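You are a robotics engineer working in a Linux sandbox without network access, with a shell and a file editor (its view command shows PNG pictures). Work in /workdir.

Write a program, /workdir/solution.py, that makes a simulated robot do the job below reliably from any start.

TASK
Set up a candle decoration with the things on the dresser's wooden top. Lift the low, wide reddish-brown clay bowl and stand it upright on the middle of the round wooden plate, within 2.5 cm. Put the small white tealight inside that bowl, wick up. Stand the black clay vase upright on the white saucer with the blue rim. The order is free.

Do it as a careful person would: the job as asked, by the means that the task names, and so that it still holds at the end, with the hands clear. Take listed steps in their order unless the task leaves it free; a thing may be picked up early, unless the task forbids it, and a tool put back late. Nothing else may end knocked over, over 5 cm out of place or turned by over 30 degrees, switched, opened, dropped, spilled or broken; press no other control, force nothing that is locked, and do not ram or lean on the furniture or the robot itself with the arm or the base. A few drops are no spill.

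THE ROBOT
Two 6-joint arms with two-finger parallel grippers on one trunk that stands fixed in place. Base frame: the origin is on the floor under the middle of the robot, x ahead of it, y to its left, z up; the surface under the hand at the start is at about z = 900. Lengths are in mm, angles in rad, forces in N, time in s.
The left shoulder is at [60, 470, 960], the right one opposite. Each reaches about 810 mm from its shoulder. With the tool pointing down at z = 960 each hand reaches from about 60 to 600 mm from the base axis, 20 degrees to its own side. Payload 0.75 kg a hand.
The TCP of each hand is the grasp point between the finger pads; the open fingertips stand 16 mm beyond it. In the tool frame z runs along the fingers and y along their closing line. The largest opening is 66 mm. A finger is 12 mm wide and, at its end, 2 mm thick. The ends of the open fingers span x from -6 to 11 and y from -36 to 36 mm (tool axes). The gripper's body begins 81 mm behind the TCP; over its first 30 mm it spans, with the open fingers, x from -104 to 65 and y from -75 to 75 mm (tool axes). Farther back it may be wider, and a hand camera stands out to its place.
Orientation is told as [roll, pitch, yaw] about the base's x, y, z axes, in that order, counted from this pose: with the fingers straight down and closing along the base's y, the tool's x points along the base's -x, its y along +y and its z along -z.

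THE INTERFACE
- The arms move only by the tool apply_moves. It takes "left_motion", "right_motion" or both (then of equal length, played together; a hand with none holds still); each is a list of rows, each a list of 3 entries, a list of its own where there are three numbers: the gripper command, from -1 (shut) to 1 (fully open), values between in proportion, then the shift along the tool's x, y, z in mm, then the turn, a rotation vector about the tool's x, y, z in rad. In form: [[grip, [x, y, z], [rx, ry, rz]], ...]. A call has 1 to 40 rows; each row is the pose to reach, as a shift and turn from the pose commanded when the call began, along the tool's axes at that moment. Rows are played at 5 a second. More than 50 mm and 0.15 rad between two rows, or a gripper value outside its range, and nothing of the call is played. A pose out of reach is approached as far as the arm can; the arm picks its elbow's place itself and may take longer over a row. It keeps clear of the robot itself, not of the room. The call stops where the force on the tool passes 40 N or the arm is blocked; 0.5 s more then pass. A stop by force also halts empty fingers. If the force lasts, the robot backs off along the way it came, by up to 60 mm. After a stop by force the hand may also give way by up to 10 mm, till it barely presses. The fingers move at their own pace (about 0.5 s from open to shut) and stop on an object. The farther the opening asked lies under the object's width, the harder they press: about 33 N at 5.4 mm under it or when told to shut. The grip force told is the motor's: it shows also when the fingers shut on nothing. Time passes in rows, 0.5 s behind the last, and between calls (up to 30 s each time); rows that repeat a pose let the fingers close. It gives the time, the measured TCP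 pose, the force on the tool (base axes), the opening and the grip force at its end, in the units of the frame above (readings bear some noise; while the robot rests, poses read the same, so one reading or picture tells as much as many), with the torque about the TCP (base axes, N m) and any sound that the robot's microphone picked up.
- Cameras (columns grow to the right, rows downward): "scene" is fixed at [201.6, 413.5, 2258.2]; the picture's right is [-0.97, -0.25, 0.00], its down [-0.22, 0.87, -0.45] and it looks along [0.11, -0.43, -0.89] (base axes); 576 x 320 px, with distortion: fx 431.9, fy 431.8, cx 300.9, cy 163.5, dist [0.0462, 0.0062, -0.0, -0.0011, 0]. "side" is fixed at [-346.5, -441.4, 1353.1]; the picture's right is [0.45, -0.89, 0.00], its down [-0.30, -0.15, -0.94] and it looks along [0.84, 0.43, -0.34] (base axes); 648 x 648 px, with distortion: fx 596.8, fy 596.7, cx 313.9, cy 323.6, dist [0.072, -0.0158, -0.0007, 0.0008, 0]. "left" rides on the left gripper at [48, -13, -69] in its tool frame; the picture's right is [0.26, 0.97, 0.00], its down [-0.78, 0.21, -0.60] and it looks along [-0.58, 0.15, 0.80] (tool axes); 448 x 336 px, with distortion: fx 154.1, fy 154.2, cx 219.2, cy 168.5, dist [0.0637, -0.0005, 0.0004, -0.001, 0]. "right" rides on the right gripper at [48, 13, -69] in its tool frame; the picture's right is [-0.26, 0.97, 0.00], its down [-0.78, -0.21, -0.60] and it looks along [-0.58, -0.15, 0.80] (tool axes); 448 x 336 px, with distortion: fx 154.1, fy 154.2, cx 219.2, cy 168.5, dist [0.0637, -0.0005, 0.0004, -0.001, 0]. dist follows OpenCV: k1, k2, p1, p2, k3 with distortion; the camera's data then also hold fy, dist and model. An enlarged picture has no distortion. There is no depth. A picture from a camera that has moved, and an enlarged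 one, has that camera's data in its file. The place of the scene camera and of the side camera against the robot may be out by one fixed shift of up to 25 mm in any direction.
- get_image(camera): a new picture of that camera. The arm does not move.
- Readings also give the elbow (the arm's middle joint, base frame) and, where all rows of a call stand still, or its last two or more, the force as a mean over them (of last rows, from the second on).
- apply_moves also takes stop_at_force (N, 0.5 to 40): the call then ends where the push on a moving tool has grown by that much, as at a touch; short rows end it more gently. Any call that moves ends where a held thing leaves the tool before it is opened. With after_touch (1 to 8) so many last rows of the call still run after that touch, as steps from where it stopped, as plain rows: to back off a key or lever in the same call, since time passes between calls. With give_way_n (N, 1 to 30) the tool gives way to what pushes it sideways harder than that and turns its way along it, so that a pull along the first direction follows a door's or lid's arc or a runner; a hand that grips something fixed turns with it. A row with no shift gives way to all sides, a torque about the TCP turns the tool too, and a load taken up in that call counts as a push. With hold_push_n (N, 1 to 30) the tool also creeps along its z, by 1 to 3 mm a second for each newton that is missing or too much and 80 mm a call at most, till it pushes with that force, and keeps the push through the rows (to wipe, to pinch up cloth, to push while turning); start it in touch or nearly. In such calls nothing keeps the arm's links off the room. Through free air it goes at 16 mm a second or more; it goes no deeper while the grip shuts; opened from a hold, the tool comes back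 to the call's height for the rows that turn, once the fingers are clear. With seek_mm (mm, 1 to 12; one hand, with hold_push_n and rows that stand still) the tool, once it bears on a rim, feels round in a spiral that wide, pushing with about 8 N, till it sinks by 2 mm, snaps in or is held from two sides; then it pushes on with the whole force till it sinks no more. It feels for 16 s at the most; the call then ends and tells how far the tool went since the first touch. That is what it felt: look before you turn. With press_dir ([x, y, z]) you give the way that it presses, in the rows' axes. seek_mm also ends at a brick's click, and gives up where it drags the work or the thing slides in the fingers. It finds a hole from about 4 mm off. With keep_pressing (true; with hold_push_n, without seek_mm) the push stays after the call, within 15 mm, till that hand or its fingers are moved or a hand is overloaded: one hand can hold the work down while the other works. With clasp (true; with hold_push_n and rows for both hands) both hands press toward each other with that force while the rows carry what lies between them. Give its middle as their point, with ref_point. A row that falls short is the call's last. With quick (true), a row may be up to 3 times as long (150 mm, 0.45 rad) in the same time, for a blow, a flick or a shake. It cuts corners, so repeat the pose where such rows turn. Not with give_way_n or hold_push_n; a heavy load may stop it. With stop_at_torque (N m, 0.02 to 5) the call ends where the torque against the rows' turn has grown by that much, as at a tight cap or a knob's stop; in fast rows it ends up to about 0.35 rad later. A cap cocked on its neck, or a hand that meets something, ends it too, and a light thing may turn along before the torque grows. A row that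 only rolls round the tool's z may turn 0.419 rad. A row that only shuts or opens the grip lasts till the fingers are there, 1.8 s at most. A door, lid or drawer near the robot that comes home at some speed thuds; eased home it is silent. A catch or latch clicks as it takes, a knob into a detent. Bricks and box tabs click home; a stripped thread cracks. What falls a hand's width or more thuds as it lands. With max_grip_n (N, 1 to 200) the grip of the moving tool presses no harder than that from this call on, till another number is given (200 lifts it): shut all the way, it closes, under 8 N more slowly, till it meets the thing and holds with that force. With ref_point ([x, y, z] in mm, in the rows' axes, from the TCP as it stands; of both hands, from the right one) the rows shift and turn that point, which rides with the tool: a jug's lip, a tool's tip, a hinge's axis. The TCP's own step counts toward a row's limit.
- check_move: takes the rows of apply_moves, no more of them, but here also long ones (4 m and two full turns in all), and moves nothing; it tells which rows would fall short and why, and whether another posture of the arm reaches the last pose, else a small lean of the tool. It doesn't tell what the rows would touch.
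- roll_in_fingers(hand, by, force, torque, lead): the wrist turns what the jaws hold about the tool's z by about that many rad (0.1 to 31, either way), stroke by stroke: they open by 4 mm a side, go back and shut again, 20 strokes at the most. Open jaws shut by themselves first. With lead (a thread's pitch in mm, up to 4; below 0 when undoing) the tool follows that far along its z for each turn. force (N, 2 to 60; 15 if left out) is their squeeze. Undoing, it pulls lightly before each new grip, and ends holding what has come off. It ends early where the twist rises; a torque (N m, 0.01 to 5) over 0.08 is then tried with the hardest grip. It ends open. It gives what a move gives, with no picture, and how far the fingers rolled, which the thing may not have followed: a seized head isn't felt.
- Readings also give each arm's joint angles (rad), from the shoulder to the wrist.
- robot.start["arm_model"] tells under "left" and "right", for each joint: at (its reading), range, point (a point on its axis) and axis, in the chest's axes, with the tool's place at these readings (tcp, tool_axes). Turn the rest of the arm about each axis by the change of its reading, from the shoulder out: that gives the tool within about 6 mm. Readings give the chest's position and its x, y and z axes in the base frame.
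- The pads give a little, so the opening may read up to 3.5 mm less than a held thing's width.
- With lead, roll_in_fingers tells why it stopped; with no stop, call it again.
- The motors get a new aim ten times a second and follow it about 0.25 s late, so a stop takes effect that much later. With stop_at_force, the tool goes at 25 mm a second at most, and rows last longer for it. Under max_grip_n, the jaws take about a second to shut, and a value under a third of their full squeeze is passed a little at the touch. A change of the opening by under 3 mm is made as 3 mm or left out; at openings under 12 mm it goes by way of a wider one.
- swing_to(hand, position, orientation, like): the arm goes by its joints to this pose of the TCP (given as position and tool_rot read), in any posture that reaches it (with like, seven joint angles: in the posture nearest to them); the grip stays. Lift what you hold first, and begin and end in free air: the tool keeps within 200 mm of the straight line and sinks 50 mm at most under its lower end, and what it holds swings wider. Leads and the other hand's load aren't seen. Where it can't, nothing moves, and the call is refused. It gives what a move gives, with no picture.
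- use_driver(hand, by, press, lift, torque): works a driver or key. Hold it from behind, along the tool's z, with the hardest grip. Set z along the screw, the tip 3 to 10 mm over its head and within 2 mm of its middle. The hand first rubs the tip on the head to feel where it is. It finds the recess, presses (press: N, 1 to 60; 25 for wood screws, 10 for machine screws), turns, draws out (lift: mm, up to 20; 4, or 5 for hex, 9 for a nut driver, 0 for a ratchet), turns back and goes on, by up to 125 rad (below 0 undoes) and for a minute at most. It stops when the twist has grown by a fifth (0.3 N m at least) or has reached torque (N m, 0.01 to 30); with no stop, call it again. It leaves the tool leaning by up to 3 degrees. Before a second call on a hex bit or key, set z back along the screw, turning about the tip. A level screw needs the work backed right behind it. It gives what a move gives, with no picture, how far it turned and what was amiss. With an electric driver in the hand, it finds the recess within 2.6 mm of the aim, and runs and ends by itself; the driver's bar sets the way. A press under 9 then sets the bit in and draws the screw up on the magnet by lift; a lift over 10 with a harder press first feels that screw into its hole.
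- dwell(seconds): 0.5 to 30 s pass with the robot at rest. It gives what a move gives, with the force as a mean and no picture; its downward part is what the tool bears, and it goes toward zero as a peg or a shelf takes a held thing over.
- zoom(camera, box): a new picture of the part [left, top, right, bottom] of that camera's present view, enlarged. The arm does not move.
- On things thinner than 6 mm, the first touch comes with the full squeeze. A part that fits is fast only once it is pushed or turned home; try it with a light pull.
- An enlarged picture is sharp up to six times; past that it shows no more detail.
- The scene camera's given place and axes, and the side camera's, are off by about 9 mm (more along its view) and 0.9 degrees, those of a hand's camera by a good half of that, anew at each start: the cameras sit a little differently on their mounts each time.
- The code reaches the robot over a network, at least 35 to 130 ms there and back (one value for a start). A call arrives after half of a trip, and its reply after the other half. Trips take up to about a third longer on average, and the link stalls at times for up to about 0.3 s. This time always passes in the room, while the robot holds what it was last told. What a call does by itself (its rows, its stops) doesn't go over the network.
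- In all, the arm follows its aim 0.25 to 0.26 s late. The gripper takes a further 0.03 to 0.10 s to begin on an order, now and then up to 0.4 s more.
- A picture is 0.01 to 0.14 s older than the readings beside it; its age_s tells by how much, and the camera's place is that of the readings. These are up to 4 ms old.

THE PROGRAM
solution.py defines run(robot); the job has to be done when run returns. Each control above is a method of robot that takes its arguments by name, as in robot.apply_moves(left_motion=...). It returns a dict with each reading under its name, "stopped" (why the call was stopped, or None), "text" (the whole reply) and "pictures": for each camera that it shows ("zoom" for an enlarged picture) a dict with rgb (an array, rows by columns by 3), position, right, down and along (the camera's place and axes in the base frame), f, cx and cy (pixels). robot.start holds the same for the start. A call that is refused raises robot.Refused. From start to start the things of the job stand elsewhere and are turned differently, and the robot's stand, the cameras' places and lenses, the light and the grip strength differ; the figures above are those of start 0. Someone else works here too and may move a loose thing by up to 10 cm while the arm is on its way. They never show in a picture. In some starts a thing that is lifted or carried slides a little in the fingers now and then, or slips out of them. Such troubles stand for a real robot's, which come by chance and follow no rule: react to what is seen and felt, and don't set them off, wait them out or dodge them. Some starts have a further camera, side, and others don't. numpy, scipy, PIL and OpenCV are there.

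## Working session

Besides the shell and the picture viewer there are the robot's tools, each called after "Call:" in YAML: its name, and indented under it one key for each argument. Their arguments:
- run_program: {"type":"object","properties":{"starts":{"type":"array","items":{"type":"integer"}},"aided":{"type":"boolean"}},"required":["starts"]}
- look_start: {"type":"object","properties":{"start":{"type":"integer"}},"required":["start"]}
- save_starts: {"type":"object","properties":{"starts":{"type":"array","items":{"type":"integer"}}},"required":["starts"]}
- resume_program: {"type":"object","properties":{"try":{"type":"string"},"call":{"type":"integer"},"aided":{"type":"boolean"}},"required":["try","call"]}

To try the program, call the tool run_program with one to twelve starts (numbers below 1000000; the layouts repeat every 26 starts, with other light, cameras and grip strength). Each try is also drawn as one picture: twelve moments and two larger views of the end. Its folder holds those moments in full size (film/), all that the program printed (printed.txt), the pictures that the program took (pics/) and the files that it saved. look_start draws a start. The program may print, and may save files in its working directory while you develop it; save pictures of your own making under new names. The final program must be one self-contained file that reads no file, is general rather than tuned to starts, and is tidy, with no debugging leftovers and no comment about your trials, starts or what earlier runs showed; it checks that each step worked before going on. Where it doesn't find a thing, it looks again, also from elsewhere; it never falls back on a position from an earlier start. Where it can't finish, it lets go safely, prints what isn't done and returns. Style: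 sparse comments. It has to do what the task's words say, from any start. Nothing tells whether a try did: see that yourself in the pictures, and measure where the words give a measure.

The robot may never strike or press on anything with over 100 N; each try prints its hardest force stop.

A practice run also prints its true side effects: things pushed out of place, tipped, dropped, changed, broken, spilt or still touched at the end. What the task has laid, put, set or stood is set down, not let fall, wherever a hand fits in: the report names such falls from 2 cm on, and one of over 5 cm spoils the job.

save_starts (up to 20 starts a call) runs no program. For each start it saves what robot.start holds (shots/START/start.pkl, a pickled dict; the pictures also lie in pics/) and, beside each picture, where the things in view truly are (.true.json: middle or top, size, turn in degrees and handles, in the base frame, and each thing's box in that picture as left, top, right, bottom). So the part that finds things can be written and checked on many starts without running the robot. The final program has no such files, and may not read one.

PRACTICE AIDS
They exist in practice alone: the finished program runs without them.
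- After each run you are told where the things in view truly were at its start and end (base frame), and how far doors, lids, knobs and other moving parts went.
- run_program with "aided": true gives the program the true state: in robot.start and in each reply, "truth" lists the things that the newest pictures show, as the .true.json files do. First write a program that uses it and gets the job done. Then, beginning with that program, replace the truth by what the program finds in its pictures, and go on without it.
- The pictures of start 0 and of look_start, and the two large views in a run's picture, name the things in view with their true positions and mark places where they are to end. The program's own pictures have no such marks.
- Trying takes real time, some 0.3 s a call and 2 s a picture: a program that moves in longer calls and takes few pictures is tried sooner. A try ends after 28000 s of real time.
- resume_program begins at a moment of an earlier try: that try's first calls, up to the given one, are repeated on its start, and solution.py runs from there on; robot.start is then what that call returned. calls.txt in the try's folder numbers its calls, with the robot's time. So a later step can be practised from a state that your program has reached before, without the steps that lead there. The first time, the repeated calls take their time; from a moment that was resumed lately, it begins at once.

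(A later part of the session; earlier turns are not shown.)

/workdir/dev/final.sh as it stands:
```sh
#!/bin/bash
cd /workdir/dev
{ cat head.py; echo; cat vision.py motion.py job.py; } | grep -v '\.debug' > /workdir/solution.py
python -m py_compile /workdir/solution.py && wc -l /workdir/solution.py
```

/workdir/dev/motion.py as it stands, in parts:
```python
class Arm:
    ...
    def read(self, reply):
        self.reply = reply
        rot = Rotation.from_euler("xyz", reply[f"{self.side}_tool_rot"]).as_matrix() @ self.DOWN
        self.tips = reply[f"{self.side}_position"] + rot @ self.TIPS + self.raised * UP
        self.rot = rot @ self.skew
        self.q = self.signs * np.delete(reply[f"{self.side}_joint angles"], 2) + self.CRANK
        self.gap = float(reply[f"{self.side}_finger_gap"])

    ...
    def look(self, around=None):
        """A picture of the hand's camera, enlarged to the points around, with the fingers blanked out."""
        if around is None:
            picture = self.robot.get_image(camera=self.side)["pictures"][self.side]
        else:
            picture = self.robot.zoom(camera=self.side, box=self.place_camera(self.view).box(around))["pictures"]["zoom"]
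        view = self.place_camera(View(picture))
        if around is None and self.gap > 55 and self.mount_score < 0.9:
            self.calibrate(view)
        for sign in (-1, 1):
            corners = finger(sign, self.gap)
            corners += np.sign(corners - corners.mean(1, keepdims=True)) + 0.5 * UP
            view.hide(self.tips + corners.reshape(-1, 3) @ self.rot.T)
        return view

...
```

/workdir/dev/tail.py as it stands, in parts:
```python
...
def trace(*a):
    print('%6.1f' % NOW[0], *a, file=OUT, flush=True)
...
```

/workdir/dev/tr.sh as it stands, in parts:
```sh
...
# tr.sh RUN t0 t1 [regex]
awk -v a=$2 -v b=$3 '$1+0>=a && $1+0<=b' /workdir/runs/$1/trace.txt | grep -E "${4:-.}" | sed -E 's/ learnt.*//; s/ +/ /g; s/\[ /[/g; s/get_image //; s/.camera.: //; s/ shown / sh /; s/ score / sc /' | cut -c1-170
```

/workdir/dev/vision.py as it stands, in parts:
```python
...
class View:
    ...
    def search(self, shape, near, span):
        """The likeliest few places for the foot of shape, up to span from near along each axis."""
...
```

```bash
cd /workdir && for s in 33 34 36 37 38 39; do echo "== $s"; n=$(grep -n "fingers . 0 ->" runs/021_start$s/trace.txt | head -1 | cut -d: -f1); sed -n "$((n-6)),$((n))p" runs/021_start$s/trace.txt | grep -v "pic\|level" | sed -E 's/ learnt.*//; s/ +/ /g; s/\[ /[/g; s/get_image //; s/.camera.: //' | cut -c1-140; done; grep -c LEANS runs/021_*/trace.txt
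```

```text
== 33
 52.5 go l [352.7 122.1 922.5] tilt 0 roll -60 w 493 miss [-0.8 -0.2 -0.1] F 8 gap 60.1
 52.5 seen tealight [353.6 124.6 899. ] lean [-0.3 -0. ] shown 1.00 fit 1.00 score 1.00 err [-2.4 -3.4 -1. ]
 53.8 go l [353.6 124.7 908.5] tilt 0 roll -60 w 485 miss [-0.2 -1.2 -0.2] F 8 gap 60.1
 56.0 fingers l 0 -> 36.3 32.9 miss [-0.5 -0.8 0.1]
== 34
 45.1 go r [307.1 -0.5 922.5] tilt 0 roll 0 w 544 miss [0.2 1. 7.1] F 21 gap 60.0
 45.1 seen tealight [309.8 3.4 899.1] lean [0.2 0.6] shown 1.00 fit 0.96 score 0.96 err [-3.2 2.4 -0.9]
 46.4 go r [309.9 3.3 908.5] tilt 0 roll 0 w 544 miss [-0.2 -0. 0.9] F 6 gap 60.0
 48.8 fingers r 0 -> 35.9 32.8 miss [-1. -1. 0.6]
== 36
 28.7 go r [382.1 -128.1 922.5] tilt 0 roll 15 w 499 miss [0.4 -1. -0.3] F 8 gap 60.1
 28.7 seen tealight [383.6 -125. 900.7] lean [-1.4 -0.2] shown 1.00 fit 1.00 score 1.00 err [1.6 -9. 0.7]
 30.0 go r [383.5 -124.4 908.5] tilt 0 roll 15 w 500 miss [0.5 -0.6 1. ] F 19 gap 60.1
 31.9 fingers r 0 -> 36.4 32.8 miss [0.7 -1. 0.9]
== 37
 19.8 go r [314.4 -136.4 922.5] tilt 0 roll 0 w 450 miss [-0.6 0.9 0.5] F 8 gap 60.1
 19.8 seen tealight [314.6 -134.8 900.1] lean [0.5 -0.5] shown 1.00 fit 0.96 score 0.96 err [-2.4 1.2 0.1]
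 20.9 go r [314.4 -135. 908.5] tilt 0 roll 0 w 444 miss [-1.1 0.8 -0.3] F 8 gap 60.1
 23.3 true tealight [319.0, -137.0, 908.0] 0 [900.0, 916.0]
 23.3 fingers r 0 -> 36.1 24.3 miss [-1.1 0.5 -0.1]
== 38
 28.2 go l [323.9 121.4 922.5] tilt 0 roll 0 w 476 miss [-0. -0.4 0. ] F 8 gap 60.1
 28.2 seen tealight [325.1 121.1 898.8] lean [-0.1 0.2] shown 1.00 fit 1.00 score 1.00 err [0.1 4.1 -1.2]
 29.6 go l [325.2 121.2 908.5] tilt 0 roll 0 w 472 miss [0.5 -0.2 0. ] F 8 gap 60.1
 31.7 fingers l 0 -> 35.6 32.3 miss [0.6 0. 0.3]
== 39
 30.8 go l [292.2 103.6 922.5] tilt 0 roll 0 w 469 miss [0.1 -1.4 -0.2] F 8 gap 59.8
 30.8 seen tealight [292.7 104. 899.6] lean [-0.6 0.3] shown 1.00 fit 1.00 score 1.00 err [-4.3 -5. -0.4]
 32.1 go l [292.9 104.2 908.5] tilt 0 roll 0 w 464 miss [-0.1 -0.8 0. ] F 7 gap 59.8
 34.0 fingers l 0 -> 36.0 32.7 miss [0.1 -0.5 0.5]
runs/021_start33/trace.txt:0
runs/021_start34/trace.txt:0
runs/021_start36/trace.txt:0
runs/021_start37/trace.txt:0
runs/021_start38/trace.txt:0
runs/021_start39/trace.txt:0
```

```bash
cd /workdir/dev && ./final.sh && cp ../solution.py solution_final1.py && grep -n -i "debug\|truth\|open(\|pickle\|trace" ../solution.py; sed -n 36,48p ../solution.py; python -m pyflakes ../solution.py 2>&1 | head; awk 'length>130' ../solution.py | wc -l
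```

```text
1002 /workdir/solution.py

def apart(p, q):
    return norm((p - q)[:2])


def cuboid(p, half, height):
    return p + np.mgrid[-1:2:2, -1:2:2, 0:2].reshape(3, -1).T * [half, half, height]


class Shape:
    """A round thing: its (radius, height) profile, the colour steps at its outline and rings, its body colour.

    A colour step weighs the logarithms of red, green and blue so that inside less outside is 1 or more."""
python3.13: No module named pyflakes
0
```

Call:
run_program:
  starts: [18,104,105,106,107,108]

```text
start 18: the simulator could not run this start; take another

start 104: the program ran to its end; ended at 264 s after 149 calls; force stops 0; side effects: none; picture: runs/022_start104/film.png
truly, at the start (base frame, mm): clay bowl middle [473.0, 75.0, 934.0], turned 14.0 degrees; wooden plate middle [618.0, -179.0, 908.0], turned 177.0 degrees; tealight middle [350.0, -194.0, 908.0], turned 118.0 degrees; clay bowl top [473.0, 75.0, 905.0], turned 14.0 degrees; black clay vase middle [515.0, -454.0, 993.0], turned -75.0 degrees; saucer middle [385.0, -305.0, 908.0], turned -83.0 degrees; radio volume knob middle [554.0, 445.0, 956.0], turned to 0.0 degrees (shut 0.0, open 270.0); radio tuning knob middle [547.0, 399.0, 956.0], turned to 0.0 degrees (shut 0.0, open 270.0); radio middle [612.0, 489.0, 996.0], turned -98.0 degrees; felt polishing block middle [500.0, 261.0, 917.0], turned -90.0 degrees; coin middle [420.0, -459.0, 901.0], turned -90.0 degrees; wine tumbler middle [606.0, 474.0, 1359.0], turned -72.0 degrees; coin middle [440.0, -494.0, 901.0], turned -90.0 degrees; coin middle [420.0, -529.0, 901.0], turned -90.0 degrees; wine tumbler middle [608.0, 661.0, 1359.0], turned -89.0 degrees; coffee cup middle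 [602.0, -390.0, 1345.0], turned -90.0 degrees
truly, at the end (base frame, mm): clay bowl middle [620.0, -181.0, 950.0], turned -3.0 degrees; wooden plate middle [618.0, -179.0, 908.0], turned 177.0 degrees; tealight middle [622.0, -188.0, 929.0], turned 90.0 degrees; clay bowl top [620.0, -181.0, 921.0], turned -3.0 degrees; black clay vase middle [385.0, -303.0, 997.0], turned -34.0 degrees; saucer middle [385.0, -305.0, 908.0], turned -83.0 degrees; coin middle [420.0, -459.0, 901.0], turned -90.0 degrees; coin middle [420.0, -529.0, 901.0], turned -90.0 degrees; coin middle [440.0, -494.0, 901.0], turned -90.0 degrees; coin middle [440.0, -564.0, 901.0], turned -90.0 degrees; radio volume knob middle [554.0, 445.0, 956.0], turned to 0.0 degrees (shut 0.0, open 270.0); radio tuning knob middle [547.0, 399.0, 956.0], turned to 0.0 degrees (shut 0.0, open 270.0); felt polishing block middle [500.0, 261.0, 917.0], turned -90.0 degrees; radio middle [612.0, 489.0, 996.0], turned -98.0 degrees
truly, parts that move: radio volume knob turns from 0 (shut) to 270 (open) degrees: 0 at the start, 0 to 0 on the way, 0 at the end; radio tuning knob turns from 0 (shut) to 270 (open) degrees: 0 at the start, 0 to 0 on the way, 0 at the end; button tin lid turns from 0 (shut) to 100 (open) degrees: -0 at the start, -0 to -0 on the way, -0 at the end; dresser top drawer slides from 0 (shut) to 310 (open) mm: 0 at the start, 0 to 0 on the way, 0 at the end; dresser third drawer slides from 0 (shut) to 310 (open) mm: 0 at the start, 0 to 0 on the way, 0 at the end; coin tin lid turns from 0 (shut) to 100 (open) degrees: -0 at the start, -0 to -0 on the way, -0 at the end; sweet tin lid turns from 0 (shut) to 100 (open) degrees: -0 at the start, -0 to -0 on the way, -0 at the end
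the vase slid in the fingers

start 105: the program ran to its end; ended at 201 s after 111 calls; force stops 0; side effects: none; picture: runs/022_start105/film.png
truly, at the start (base frame, mm): clay bowl middle [458.0, 158.0, 934.0], turned 70.0 degrees; wooden plate middle [567.0, -50.0, 908.0], turned -90.0 degrees; tealight middle [357.0, 160.0, 908.0], turned 14.0 degrees; clay bowl top [458.0, 158.0, 905.0], turned 70.0 degrees; black clay vase middle [557.0, -310.0, 993.0], turned -90.0 degrees; saucer middle [357.0, -195.0, 908.0], turned 165.0 degrees; coin middle [427.0, -350.0, 901.0], turned -90.0 degrees; spare mate gourd middle [548.0, -118.0, 1363.0], turned -90.0 degrees; spare mate gourd middle [545.0, -17.0, 1363.0], turned -89.0 degrees; coin middle [447.0, -385.0, 901.0], turned -90.0 degrees; clay jug middle [564.0, 105.0, 1394.0], turned -90.0 degrees; coin middle [427.0, -420.0, 901.0], turned -90.0 degrees; dresser top drawer middle [447.0, -60.0, 747.0], slid to 0.0 (shut 0.0, open 310.0); felt polishing block middle [507.0, 370.0, 917.0], turned -90.0 degrees; coin middle [447.0, -455.0, 901.0], turned -90.0 degrees
truly, at the end (base frame, mm): clay bowl middle [563.0, -43.0, 950.0], turned 49.0 degrees; wooden plate middle [567.0, -50.0, 908.0], turned -90.0 degrees; tealight middle [559.0, -33.0, 929.0], turned -79.0 degrees; clay bowl top [563.0, -43.0, 921.0], turned 49.0 degrees; black clay vase middle [353.0, -198.0, 997.0], turned -73.0 degrees; saucer middle [357.0, -195.0, 908.0], turned 165.0 degrees; coin middle [427.0, -420.0, 901.0], turned -90.0 degrees; coin middle [447.0, -455.0, 901.0], turned -90.0 degrees; coin middle [427.0, -350.0, 901.0], turned -90.0 degrees; coin middle [447.0, -385.0, 901.0], turned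 -90.0 degrees; felt polishing block middle [507.0, 370.0, 917.0], turned -90.0 degrees; radio tuning knob middle [554.0, 508.0, 956.0], turned to 0.0 degrees (shut 0.0, open 270.0); coffee cup middle [552.0, -390.0, 1345.0], turned -90.0 degrees; radio volume knob middle [561.0, 554.0, 956.0], turned to 0.0 degrees (shut 0.0, open 270.0); button tin lid middle [608.0, -500.0, 1024.0], turned to -0.0 degrees (shut 0.0, open 100.0)
truly, parts that move: dresser top drawer slides from 0 (shut) to 310 (open) mm: 0 at the start, 0 to 0 on the way, 0 at the end; radio tuning knob turns from 0 (shut) to 270 (open) degrees: 0 at the start, 0 to 0 on the way, 0 at the end; radio volume knob turns from 0 (shut) to 270 (open) degrees: 0 at the start, 0 to 0 on the way, 0 at the end; button tin lid turns from 0 (shut) to 100 (open) degrees: -0 at the start, -0 to -0 on the way, -0 at the end; dresser third drawer slides from 0 (shut) to 310 (open) mm: 0 at the start, 0 to 0 on the way, 0 at the end; coin tin lid turns from 0 (shut) to 100 (open) degrees: -0 at the start, -0 to -0 on the way, -0 at the end
the tealight is not where it was

start 106: the program ran to its end; ended at 211 s after 118 calls; force stops 0; side effects: none; picture: runs/022_start106/film.png
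truly, at the start (base frame, mm): clay bowl middle [558.0, 220.0, 934.0], turned -90.0 degrees; wooden plate middle [618.0, 0.0, 908.0], turned -90.0 degrees; tealight middle [453.0, 171.0, 908.0], turned -72.0 degrees; clay bowl top [558.0, 220.0, 905.0], turned -90.0 degrees; black clay vase middle [608.0, -260.0, 993.0], turned -90.0 degrees; saucer middle [384.0, -37.0, 908.0], turned 179.0 degrees; coin middle [478.0, -300.0, 901.0], turned -90.0 degrees; coin middle [498.0, -335.0, 901.0], turned -90.0 degrees; spare mate gourd middle [598.0, -68.0, 1363.0], turned -90.0 degrees; radio volume knob middle [612.0, 604.0, 956.0], turned to 0.0 degrees (shut 0.0, open 270.0); radio tuning knob middle [605.0, 558.0, 956.0], turned to 0.0 degrees (shut 0.0, open 270.0); coin middle [478.0, -370.0, 901.0], turned -90.0 degrees; spare mate gourd middle [595.0, 33.0, 1363.0], turned -89.0 degrees; dresser top drawer middle [497.0, -10.0, 747.0], slid to 0.0 (shut 0.0, open 310.0); wine tumbler middle [608.0, 617.0, 1359.0], turned -110.0 degrees; felt polishing block middle [558.0, 420.0, 917.0], turned -90.0 degrees
truly, at the end (base frame, mm): clay bowl middle [613.0, 2.0, 950.0], turned -98.0 degrees; wooden plate middle [618.0, 0.0, 908.0], turned -90.0 degrees; tealight middle [605.0, 9.0, 929.0], turned -115.0 degrees; clay bowl top [613.0, 2.0, 921.0], turned -98.0 degrees; black clay vase middle [382.0, -38.0, 997.0], turned -63.0 degrees; saucer middle [384.0, -37.0, 908.0], turned 179.0 degrees; coin middle [478.0, -370.0, 901.0], turned -90.0 degrees; coin middle [498.0, -405.0, 901.0], turned -90.0 degrees; coin middle [478.0, -300.0, 901.0], turned -90.0 degrees; coin middle [498.0, -335.0, 901.0], turned -90.0 degrees; felt polishing block middle [558.0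, 420.0, 917.0], turned -90.0 degrees
truly, parts that move: radio volume knob turns from 0 (shut) to 270 (open) degrees: 0 at the start, 0 to 0 on the way, 0 at the end; radio tuning knob turns from 0 (shut) to 270 (open) degrees: 0 at the start, 0 to 0 on the way, 0 at the end; dresser top drawer slides from 0 (shut) to 310 (open) mm: 0 at the start, 0 to 0 on the way, 0 at the end; dresser third drawer slides from 0 (shut) to 310 (open) mm: 0 at the start, 0 to 0 on the way, 0 at the end; button tin lid turns from 0 (shut) to 100 (open) degrees: -0 at the start, -0 to -0 on the way, -0 at the end; coin tin lid turns from 0 (shut) to 100 (open) degrees: -0 at the start, -0 to -0 on the way, -0 at the end
the left arm was held up: stopped in row 6 (left hand): the held thing left the tool; the commanded pose is now the measured one

start 107: the program ran to its end; ended at 216 s after 123 calls; force stops 0; side effects: none; picture: runs/022_start107/film.png
truly, at the start (base frame, mm): clay bowl middle [547.0, 120.0, 934.0], turned -90.0 degrees; wooden plate middle [649.0, -89.0, 908.0], turned 77.0 degrees; tealight middle [428.0, 68.0, 908.0], turned 147.0 degrees; clay bowl top [547.0, 120.0, 905.0], turned -90.0 degrees; black clay vase middle [521.0, -318.0, 993.0], turned -158.0 degrees; saucer middle [410.0, -131.0, 908.0], turned 3.0 degrees; wine tumbler middle [606.0, 710.0, 1359.0], turned -70.0 degrees; radio middle [659.0, 548.0, 996.0], turned -98.0 degrees; wine tumbler middle [608.0, 517.0, 1359.0], turned -110.0 degrees; coin middle [467.0, -400.0, 901.0], turned -90.0 degrees; spare mate gourd middle [595.0, -67.0, 1363.0], turned -89.0 degrees; spare mate gourd middle [598.0, -168.0, 1363.0], turned -90.0 degrees; dresser top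 drawer middle [497.0, -110.0, 747.0], slid to 0.0 (shut 0.0, open 310.0); coin middle [487.0, -435.0, 901.0], turned -90.0 degrees
truly, at the end (base frame, mm): clay bowl middle [650.0, -91.0, 950.0], turned -119.0 degrees; wooden plate middle [649.0, -89.0, 908.0], turned 77.0 degrees; tealight middle [658.0, -92.0, 929.0], turned 91.0 degrees; clay bowl top [650.0, -91.0, 921.0], turned -119.0 degrees; black clay vase middle [407.0, -126.0, 997.0], turned -132.0 degrees; saucer middle [410.0, -131.0, 908.0], turned 3.0 degrees; coin middle [467.0, -470.0, 901.0], turned -90.0 degrees; coin middle [467.0, -400.0, 901.0], turned -90.0 degrees; coin middle [487.0, -505.0, 901.0], turned -90.0 degrees; coin middle [487.0, -435.0, 901.0], turned -90.0 degrees; radio tuning knob middle [594.0, 458.0, 956.0], turned to 0.0 degrees (shut 0.0, open 270.0); felt polishing block middle [547.0, 320.0, 917.0], turned -90.0 degrees; radio volume knob middle [601.0, 504.0, 956.0], turned to 0.0 degrees (shut 0.0, open 270.0)
truly, parts that move: dresser top drawer slides from 0 (shut) to 310 (open) mm: 0 at the start, 0 to 0 on the way, 0 at the end; radio tuning knob turns from 0 (shut) to 270 (open) degrees: 0 at the start, 0 to 0 on the way, 0 at the end; radio volume knob turns from 0 (shut) to 270 (open) degrees: 0 at the start, 0 to 0 on the way, 0 at the end; dresser third drawer slides from 0 (shut) to 310 (open) mm: 0 at the start, 0 to 0 on the way, 0 at the end; button tin lid turns from 0 (shut) to 100 (open) degrees: -0 at the start, -0 to -0 on the way, -0 at the end; coin tin lid turns from 0 (shut) to 100 (open) degrees: -0 at the start, -0 to -0 on the way, -0 at the end

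start 108: the program ran to its end; ended at 194 s after 109 calls; force stops 0; side effects: none; picture: runs/022_start108/film.png
truly, at the start (base frame, mm): clay bowl middle [408.0, 204.0, 934.0], turned -168.0 degrees; wooden plate middle [570.0, 0.0, 908.0], turned -90.0 degrees; tealight middle [321.0, 7.0, 908.0], turned 138.0 degrees; clay bowl top [408.0, 204.0, 905.0], turned -168.0 degrees; black clay vase middle [560.0, -260.0, 993.0], turned -90.0 degrees; saucer middle [348.0, -124.0, 908.0], turned -133.0 degrees; coin middle [430.0, -300.0, 901.0], turned -90.0 degrees; spare mate gourd middle [548.0, -68.0, 1363.0], turned -90.0 degrees; spare mate gourd middle [545.0, 33.0, 1363.0], turned -89.0 degrees; coin middle [450.0, -335.0, 901.0], turned -90.0 degrees; coin middle [430.0, -370.0, 901.0], turned -90.0 degrees; clay jug middle [564.0, 155.0, 1394.0], turned -90.0 degrees; dresser top drawer middle [447.0, -10.0, 747.0], slid to 0.0 (shut 0.0, open 310.0); coin middle [450.0, -405.0, 901.0], turned -90.0 degrees; felt polishing block middle [510.0, 420.0, 917.0], turned -90.0 degrees
truly, at the end (base frame, mm): clay bowl middle [570.0, 3.0, 950.0], turned 170.0 degrees; wooden plate middle [570.0, 0.0, 908.0], turned -90.0 degrees; tealight middle [571.0, -1.0, 929.0], turned 141.0 degrees; clay bowl top [570.0, 3.0, 921.0], turned 170.0 degrees; black clay vase middle [343.0, -128.0, 997.0], turned -68.0 degrees; saucer middle [348.0, -124.0, 908.0], turned -133.0 degrees; coin middle [430.0, -370.0, 901.0], turned -90.0 degrees; coin middle [450.0, -405.0, 901.0], turned -90.0 degrees; coin middle [450.0, -335.0, 901.0], turned -90.0 degrees; coin middle [430.0, -300.0, 901.0], turned -90.0 degrees; felt polishing block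 middle [510.0, 420.0, 917.0], turned -90.0 degrees; radio tuning knob middle [557.0, 558.0, 956.0], turned to 0.0 degrees (shut 0.0, open 270.0); button tin lid middle [608.0, -450.0, 1024.0], turned to -0.0 degrees (shut 0.0, open 100.0); radio volume knob middle [564.0, 604.0, 956.0], turned to 0.0 degrees (shut 0.0, open 270.0); coin tin lid middle [608.0, -590.0, 1024.0], turned to -0.0 degrees (shut 0.0, open 100.0)
truly, parts that move: dresser top drawer slides from 0 (shut) to 310 (open) mm: 0 at the start, 0 to 0 on the way, 0 at the end; radio tuning knob turns from 0 (shut) to 270 (open) degrees: 0 at the start, 0 to 0 on the way, 0 at the end; radio volume knob turns from 0 (shut) to 270 (open) degrees: 0 at the start, 0 to 0 on the way, 0 at the end; button tin lid turns from 0 (shut) to 100 (open) degrees: -0 at the start, -0 to -0 on the way, -0 at the end; coin tin lid turns from 0 (shut) to 100 (open) degrees: -0 at the start, -0 to -0 on the way, -0 at the end; dresser third drawer slides from 0 (shut) to 310 (open) mm: 0 at the start, 0 to 0 on the way, 0 at the end
```

View /workdir/runs/022_start106/film.png

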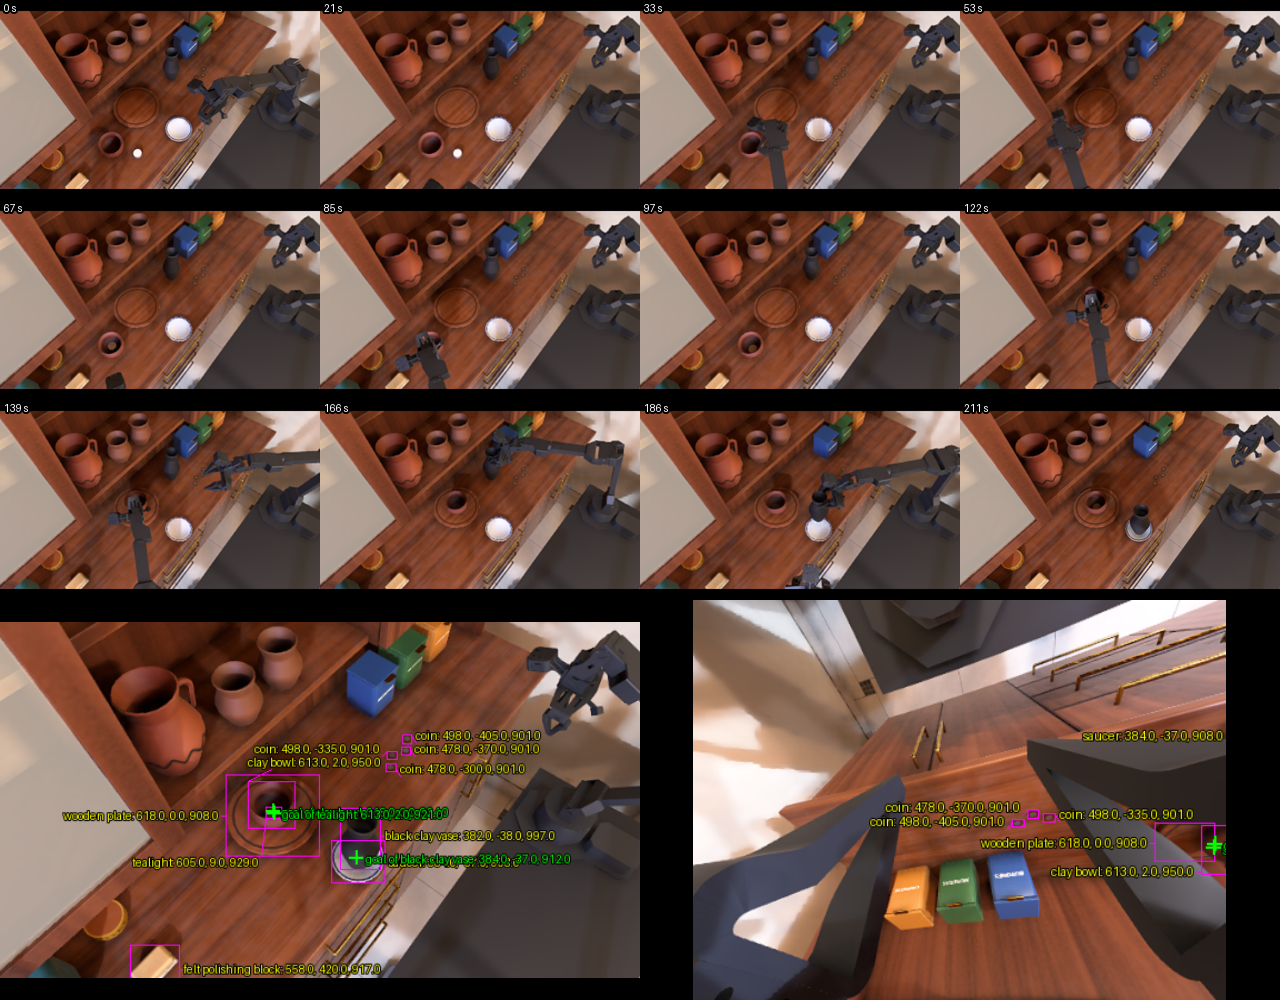

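```bash
cd /workdir && ls runs/022_start106 runs/022_start106/film; grep -n -i -B4 -A3 "left the tool" runs/022_start106/calls.txt | cut -c1-260; grep -h -o "in row [0-9]* ([a-z]* hand): the held" runs/0*/trace.txt | sort | uniq -c
```

```text
runs/022_start106:
calls.txt
film
film.png
pics
printed.txt
solution.py

runs/022_start106/film:
00_0s.png
01_21s.png
02_33s.png
03_53s.png
04_67s.png
05_85s.png
06_97s.png
07_122s.png
08_139s.png
09_166s.png
10_186s.png
11_211s.png
      2 in row 12 (right hand): the held
      2 in row 19 (left hand): the held
      2 in row 20 (right hand): the held
      2 in row 3 (right hand): the held
      2 in row 4 (left hand): the held
      2 in row 4 (right hand): the held
      2 in row 5 (left hand): the held
      4 in row 6 (right hand): the held
```

```bash
cd /workdir && head -c 600 runs/022_start106/calls.txt; echo; cat > dev/bowlgrips.py <<'E'
import glob,re
for f in sorted(glob.glob('/workdir/runs/0*/trace.txt')):
    run=f.split('/')[-2]
    if run<'015': continue
    L=open(f).read().splitlines()
    for i,l in enumerate(L):
        if re.search(r'## take \w+ bowl',l):
            j=next((k for k in range(i,len(L)) if re.search(r'fingers . 0 ->',L[k])),None)
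            if j is None or any('SETBACK' in x for x in L[i:j]): continue
            go=[x for x in L[i:j] if ' go ' in x][-1]
            seen=[x for x in L[i:j] if 'seen bowl' in x][-1]
            tb=[x for x in L[j-3:j] if 'true bowl' in x]
            e=next((k for k in range(j,len(L)) if '## set_down' in L[k] or 'SETBACK' in L[k]),len(L)-1)
            after=[re.search(r'\] (\d+) \[',x).group(1) for x in L[j:e] if 'true bowl' in x]
            print(run[:3],run[9:],go.split()[2],re.search(r'tilt \S+ roll \S+',go).group(0),'gap',re.search(r'-> (\S+ \S+)',L[j]).group(1),'errz',seen.split('err')[1].replace('  ',' '),'tilt@grip',tb and re.search(r'\] (\d+) \[',tb[-1]).group(1),after[:4],'SLIP %.0fs'%(float(L[e].split()[0])-float(L[j].split()[0])) if 'SETBACK' in L[e] else '')
E
python dev/bowlgrips.py
```

```text
1 0.8 s swing_to
2 1.6 s swing_to
3 2.8 s apply_moves
4 6.3 s apply_moves
5 6.3 s get_image
6 13.1 s apply_moves
7 17.1 s apply_moves
8 17.1 s get_image
9 17.3 s zoom
10 21.5 s apply_moves
11 25.7 s apply_moves
12 25.8 s get_image
13 27.0 s apply_moves
14 29.9 s apply_moves
15 30.0 s get_image
16 32.8 s apply_moves
17 32.9 s get_image
18 34.3 s apply_moves
19 34.4 s get_image
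20 35.4 s apply_moves
21 37.6 s apply_moves
22 39.5 s apply_moves
23 41.0 s apply_moves
24 44.0 s apply_moves
25 44.1 s get_image
26 46.6 s apply_moves
27 46.7 s get_image
28 48.9 s apply_moves
29 48.9 s get_image
30 51.4
015 1 l tilt 22 roll -90 gap 4.2 32.7 errz  [ 0.3 11.2 1.7] tilt@grip 2 ['1', '18', '19'] 
015 17 l tilt 22 roll -90 gap 4.9 32.8 errz  [-5.5 -4.2 3.9] tilt@grip 11 ['11', '11'] 
015 17 r tilt 33 roll 90 gap 4.0 33.0 errz  [-1.  9.5 -1.5] tilt@grip 9 ['12', '11', '13'] 
015 17 r tilt 37 roll 90 gap 4.0 33.6 errz  [-0.2 7.2 -0.2] tilt@grip 13 ['17', '12'] 
015 17 r tilt 22 roll 90 gap 4.6 33.0 errz  [ 1.6 7.7 -0.8] tilt@grip 6 ['4', '15', '14', '16'] 
015 21 l tilt 22 roll -90 gap 9.0 29.0 errz  [-0.8 1.9 -0.4] tilt@grip 9 ['9', '9'] 
015 21 r tilt 22 roll 90 gap 7.8 28.8 errz  [-0.5 9.7 -1.2] tilt@grip 1 ['3', '4', '3', '4'] 
015 35 r tilt 22 roll 90 gap 4.0 27.8 errz  [ 7.3 -3.7 -1.6] tilt@grip 1 ['3', '6', '7'] 
015 5 r tilt 34 roll 90 gap 4.1 33.3 errz  [-2.3 7. -1.2] tilt@grip 10 ['13', '10', '10'] 
015 8 r tilt 26 roll 90 gap 4.4 29.0 errz  [ 4.2 -2.2 -1.5] tilt@grip 8 ['10', '7', '7'] 
017 11 r tilt 22 roll 90 gap 4.2 28.9 errz  [ 0.9 1.4 -0.5] tilt@grip 1 ['3', '3', '2'] 
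017 13 r tilt 31 roll 90 gap 6.3 32.9 errz  [ 1.2 1.4 -0.4] tilt@grip 8 ['11', '8', '8'] 
017 17 l tilt 22 roll -90 gap 4.0 33.1 errz  [-7. -3.2 1.4] tilt@grip 0 ['23', '21'] 
017 17 r tilt 29 roll 90 gap 7.0 33.1 errz  [-1.3 9.7 -1.2] tilt@grip 4 ['6', '9', '9', '12'] 
017 35 r tilt 22 roll 90 gap 4.0 27.8 errz  [ 8.3 -4.3 -0.7] tilt@grip 1 ['3', '4', '4'] 
018 10 r tilt 37 roll 90 gap 4.1 33.2 errz  [ 4.1 -5.4 -0.1] tilt@grip 13 ['16', '11', '11', '11'] 
018 12 l tilt 22 roll -90 gap 4.9 30.0 errz  [ 2.7 8. -0.3] tilt@grip 12 ['11', '23'] 
018 14 l tilt 22 roll -90 gap 7.8 33.1 errz  [-2.4 2.7 1.1] tilt@grip 7 ['6', '10', '18'] 
018 16 r tilt 22 roll 90 gap 4.1 33.2 errz  [ 1.4 3.1 -0.1] tilt@grip 2 ['3', '4', '4'] 
018 7 r tilt 27 roll 90 gap 4.2 24.3 errz  [ 3. -3.2 0.9] tilt@grip 3 ['7', '3', '4'] 
019 15 l tilt 22 roll -90 gap 5.1 25.2 errz  [-2.7 -1.7 2.1] tilt@grip 10 ['9', '7', '8'] 
019 16 r tilt 22 roll 90 gap 4.1 32.8 errz  [ 0.7 2.8 -1. ] tilt@grip 1 ['2', '3', '3', '4'] 
019 19 r tilt 22 roll 90 gap 4.1 25.2 errz  [-3. 13.3 -1. ] tilt@grip [] ['2', '2', '2'] 
019 22 l tilt 22 roll -90 gap 5.0 29.3 errz  [-2.3 -4.1 1.2] tilt@grip 11 ['9', '17', '17', '16'] 
019 23 r tilt 35 roll 90 gap 4.1 33.2 errz  [ 0.9 0.4 -0.6] tilt@grip 11 ['15', '11', '11'] 
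019 23 r tilt 22 roll 90 gap 4.1 32.7 errz  [-8.1 -6.  1.6] tilt@grip 1 ['1', '1', '1', '1'] 
019 25 l tilt 22 roll -90 gap 4.8 33.1 errz  [-1.6 4.4 0.7] tilt@grip 5 ['5', '16'] SLIP 7s
019 25 r tilt 39 roll 90 gap 4.1 32.7 errz  [-9. 16.9 -5.6] tilt@grip 25 ['27', '26', '26', '25'] 
019 25 r tilt 22 roll 90 gap 4.1 33.0 errz  [-4.7 -0.3 1.8] tilt@grip 1 ['2', '2', '2'] 
020 23 r tilt 35 roll 90 gap 4.1 32.9 errz  [0.5 1.2 0.1] tilt@grip 12 ['15', '11', '11'] 
020 26 r tilt 30 roll 90 gap 4.0 32.4 errz  [ 0.9 1.5 -0.9] tilt@grip 5 ['8', '6'] 
020 27 l tilt 22 roll -90 gap 4.3 33.1 errz  [-1.7 7.8 1.8] tilt@grip 4 ['3', '6', '0'] SLIP 18s
020 27 r tilt 24 roll 90 gap 4.9 33.1 errz  [-2.2 1.8 -0.5] tilt@grip 10 ['13', '12', '9', '10'] 
020 28 l tilt 22 roll -90 gap 8.8 21.6 errz  [-5.3 -0.8 1.7] tilt@grip 6 ['6', '22', '22', '19'] 
020 29 l tilt 22 roll -90 gap 8.8 33.4 errz  [-8.8 -1.5 2.5] tilt@grip 7 ['7', '7'] 
020 29 r tilt 25 roll 90 gap 4.1 33.0 errz  [-5.3 7.3 -0.1] tilt@grip 2 ['6', '9', '10'] 
020 30 l tilt 22 roll -90 gap 4.4 33.6 errz  [-1.  1.9 0.3] tilt@grip 7 ['5', '11', '11', '12'] 
020 31 r tilt 35 roll 90 gap 4.1 33.3 errz  [-3.2 5.9 0.7] tilt@grip 11 ['14', '6', '6'] 
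020 32 r tilt 27 roll 90 gap 4.0 21.1 errz  [5.5 5. 7.9] tilt@grip 3 ['8', '3', '3', '3'] 
021 33 l tilt 22 roll -90 gap 4.7 33.4 errz  [-2.6 1.8 1.2] tilt@grip 9 ['8', '8'] 
021 33 r tilt 22 roll 90 gap 3.9 32.4 errz  [ 5.3 -4.8 -0.6] tilt@grip 1 ['2', '2', '2', '4'] 
021 34 r tilt 27 roll 90 gap 4.0 33.6 errz  [ 5.3 -2.7 -0.3] tilt@grip 5 ['9', '6', '6'] 
021 36 r tilt 35 roll 90 gap 4.0 32.4 errz  [ 2.4 -4.3 -0.8] tilt@grip 13 ['0'] SLIP 3s
021 36 r tilt 30 roll 90 gap 4.0 32.9 errz  [ 2.2 -4.8 -0.2] tilt@grip 5 ['9', '6', '6'] 
021 37 r tilt 22 roll 90 gap 4.2 25.6 errz  [-1.6 4.1 -1.2] tilt@grip 1 ['3', '4', '2'] 
021 38 l tilt 22 roll -90 gap 5.0 32.4 errz  [ 3.1 8.5 -0.2] tilt@grip 11 ['11', '16', '18'] 
021 39 r tilt 32 roll 90 gap 7.8 33.0 errz  [ 1.8 2.7 -1. ] tilt@grip 6 ['0'] SLIP 3s
021 39 r tilt 26 roll 90 gap 4.1 32.5 errz  [ 1.  3.8 -1.9] tilt@grip 5 ['7', '5', '4'] 
```

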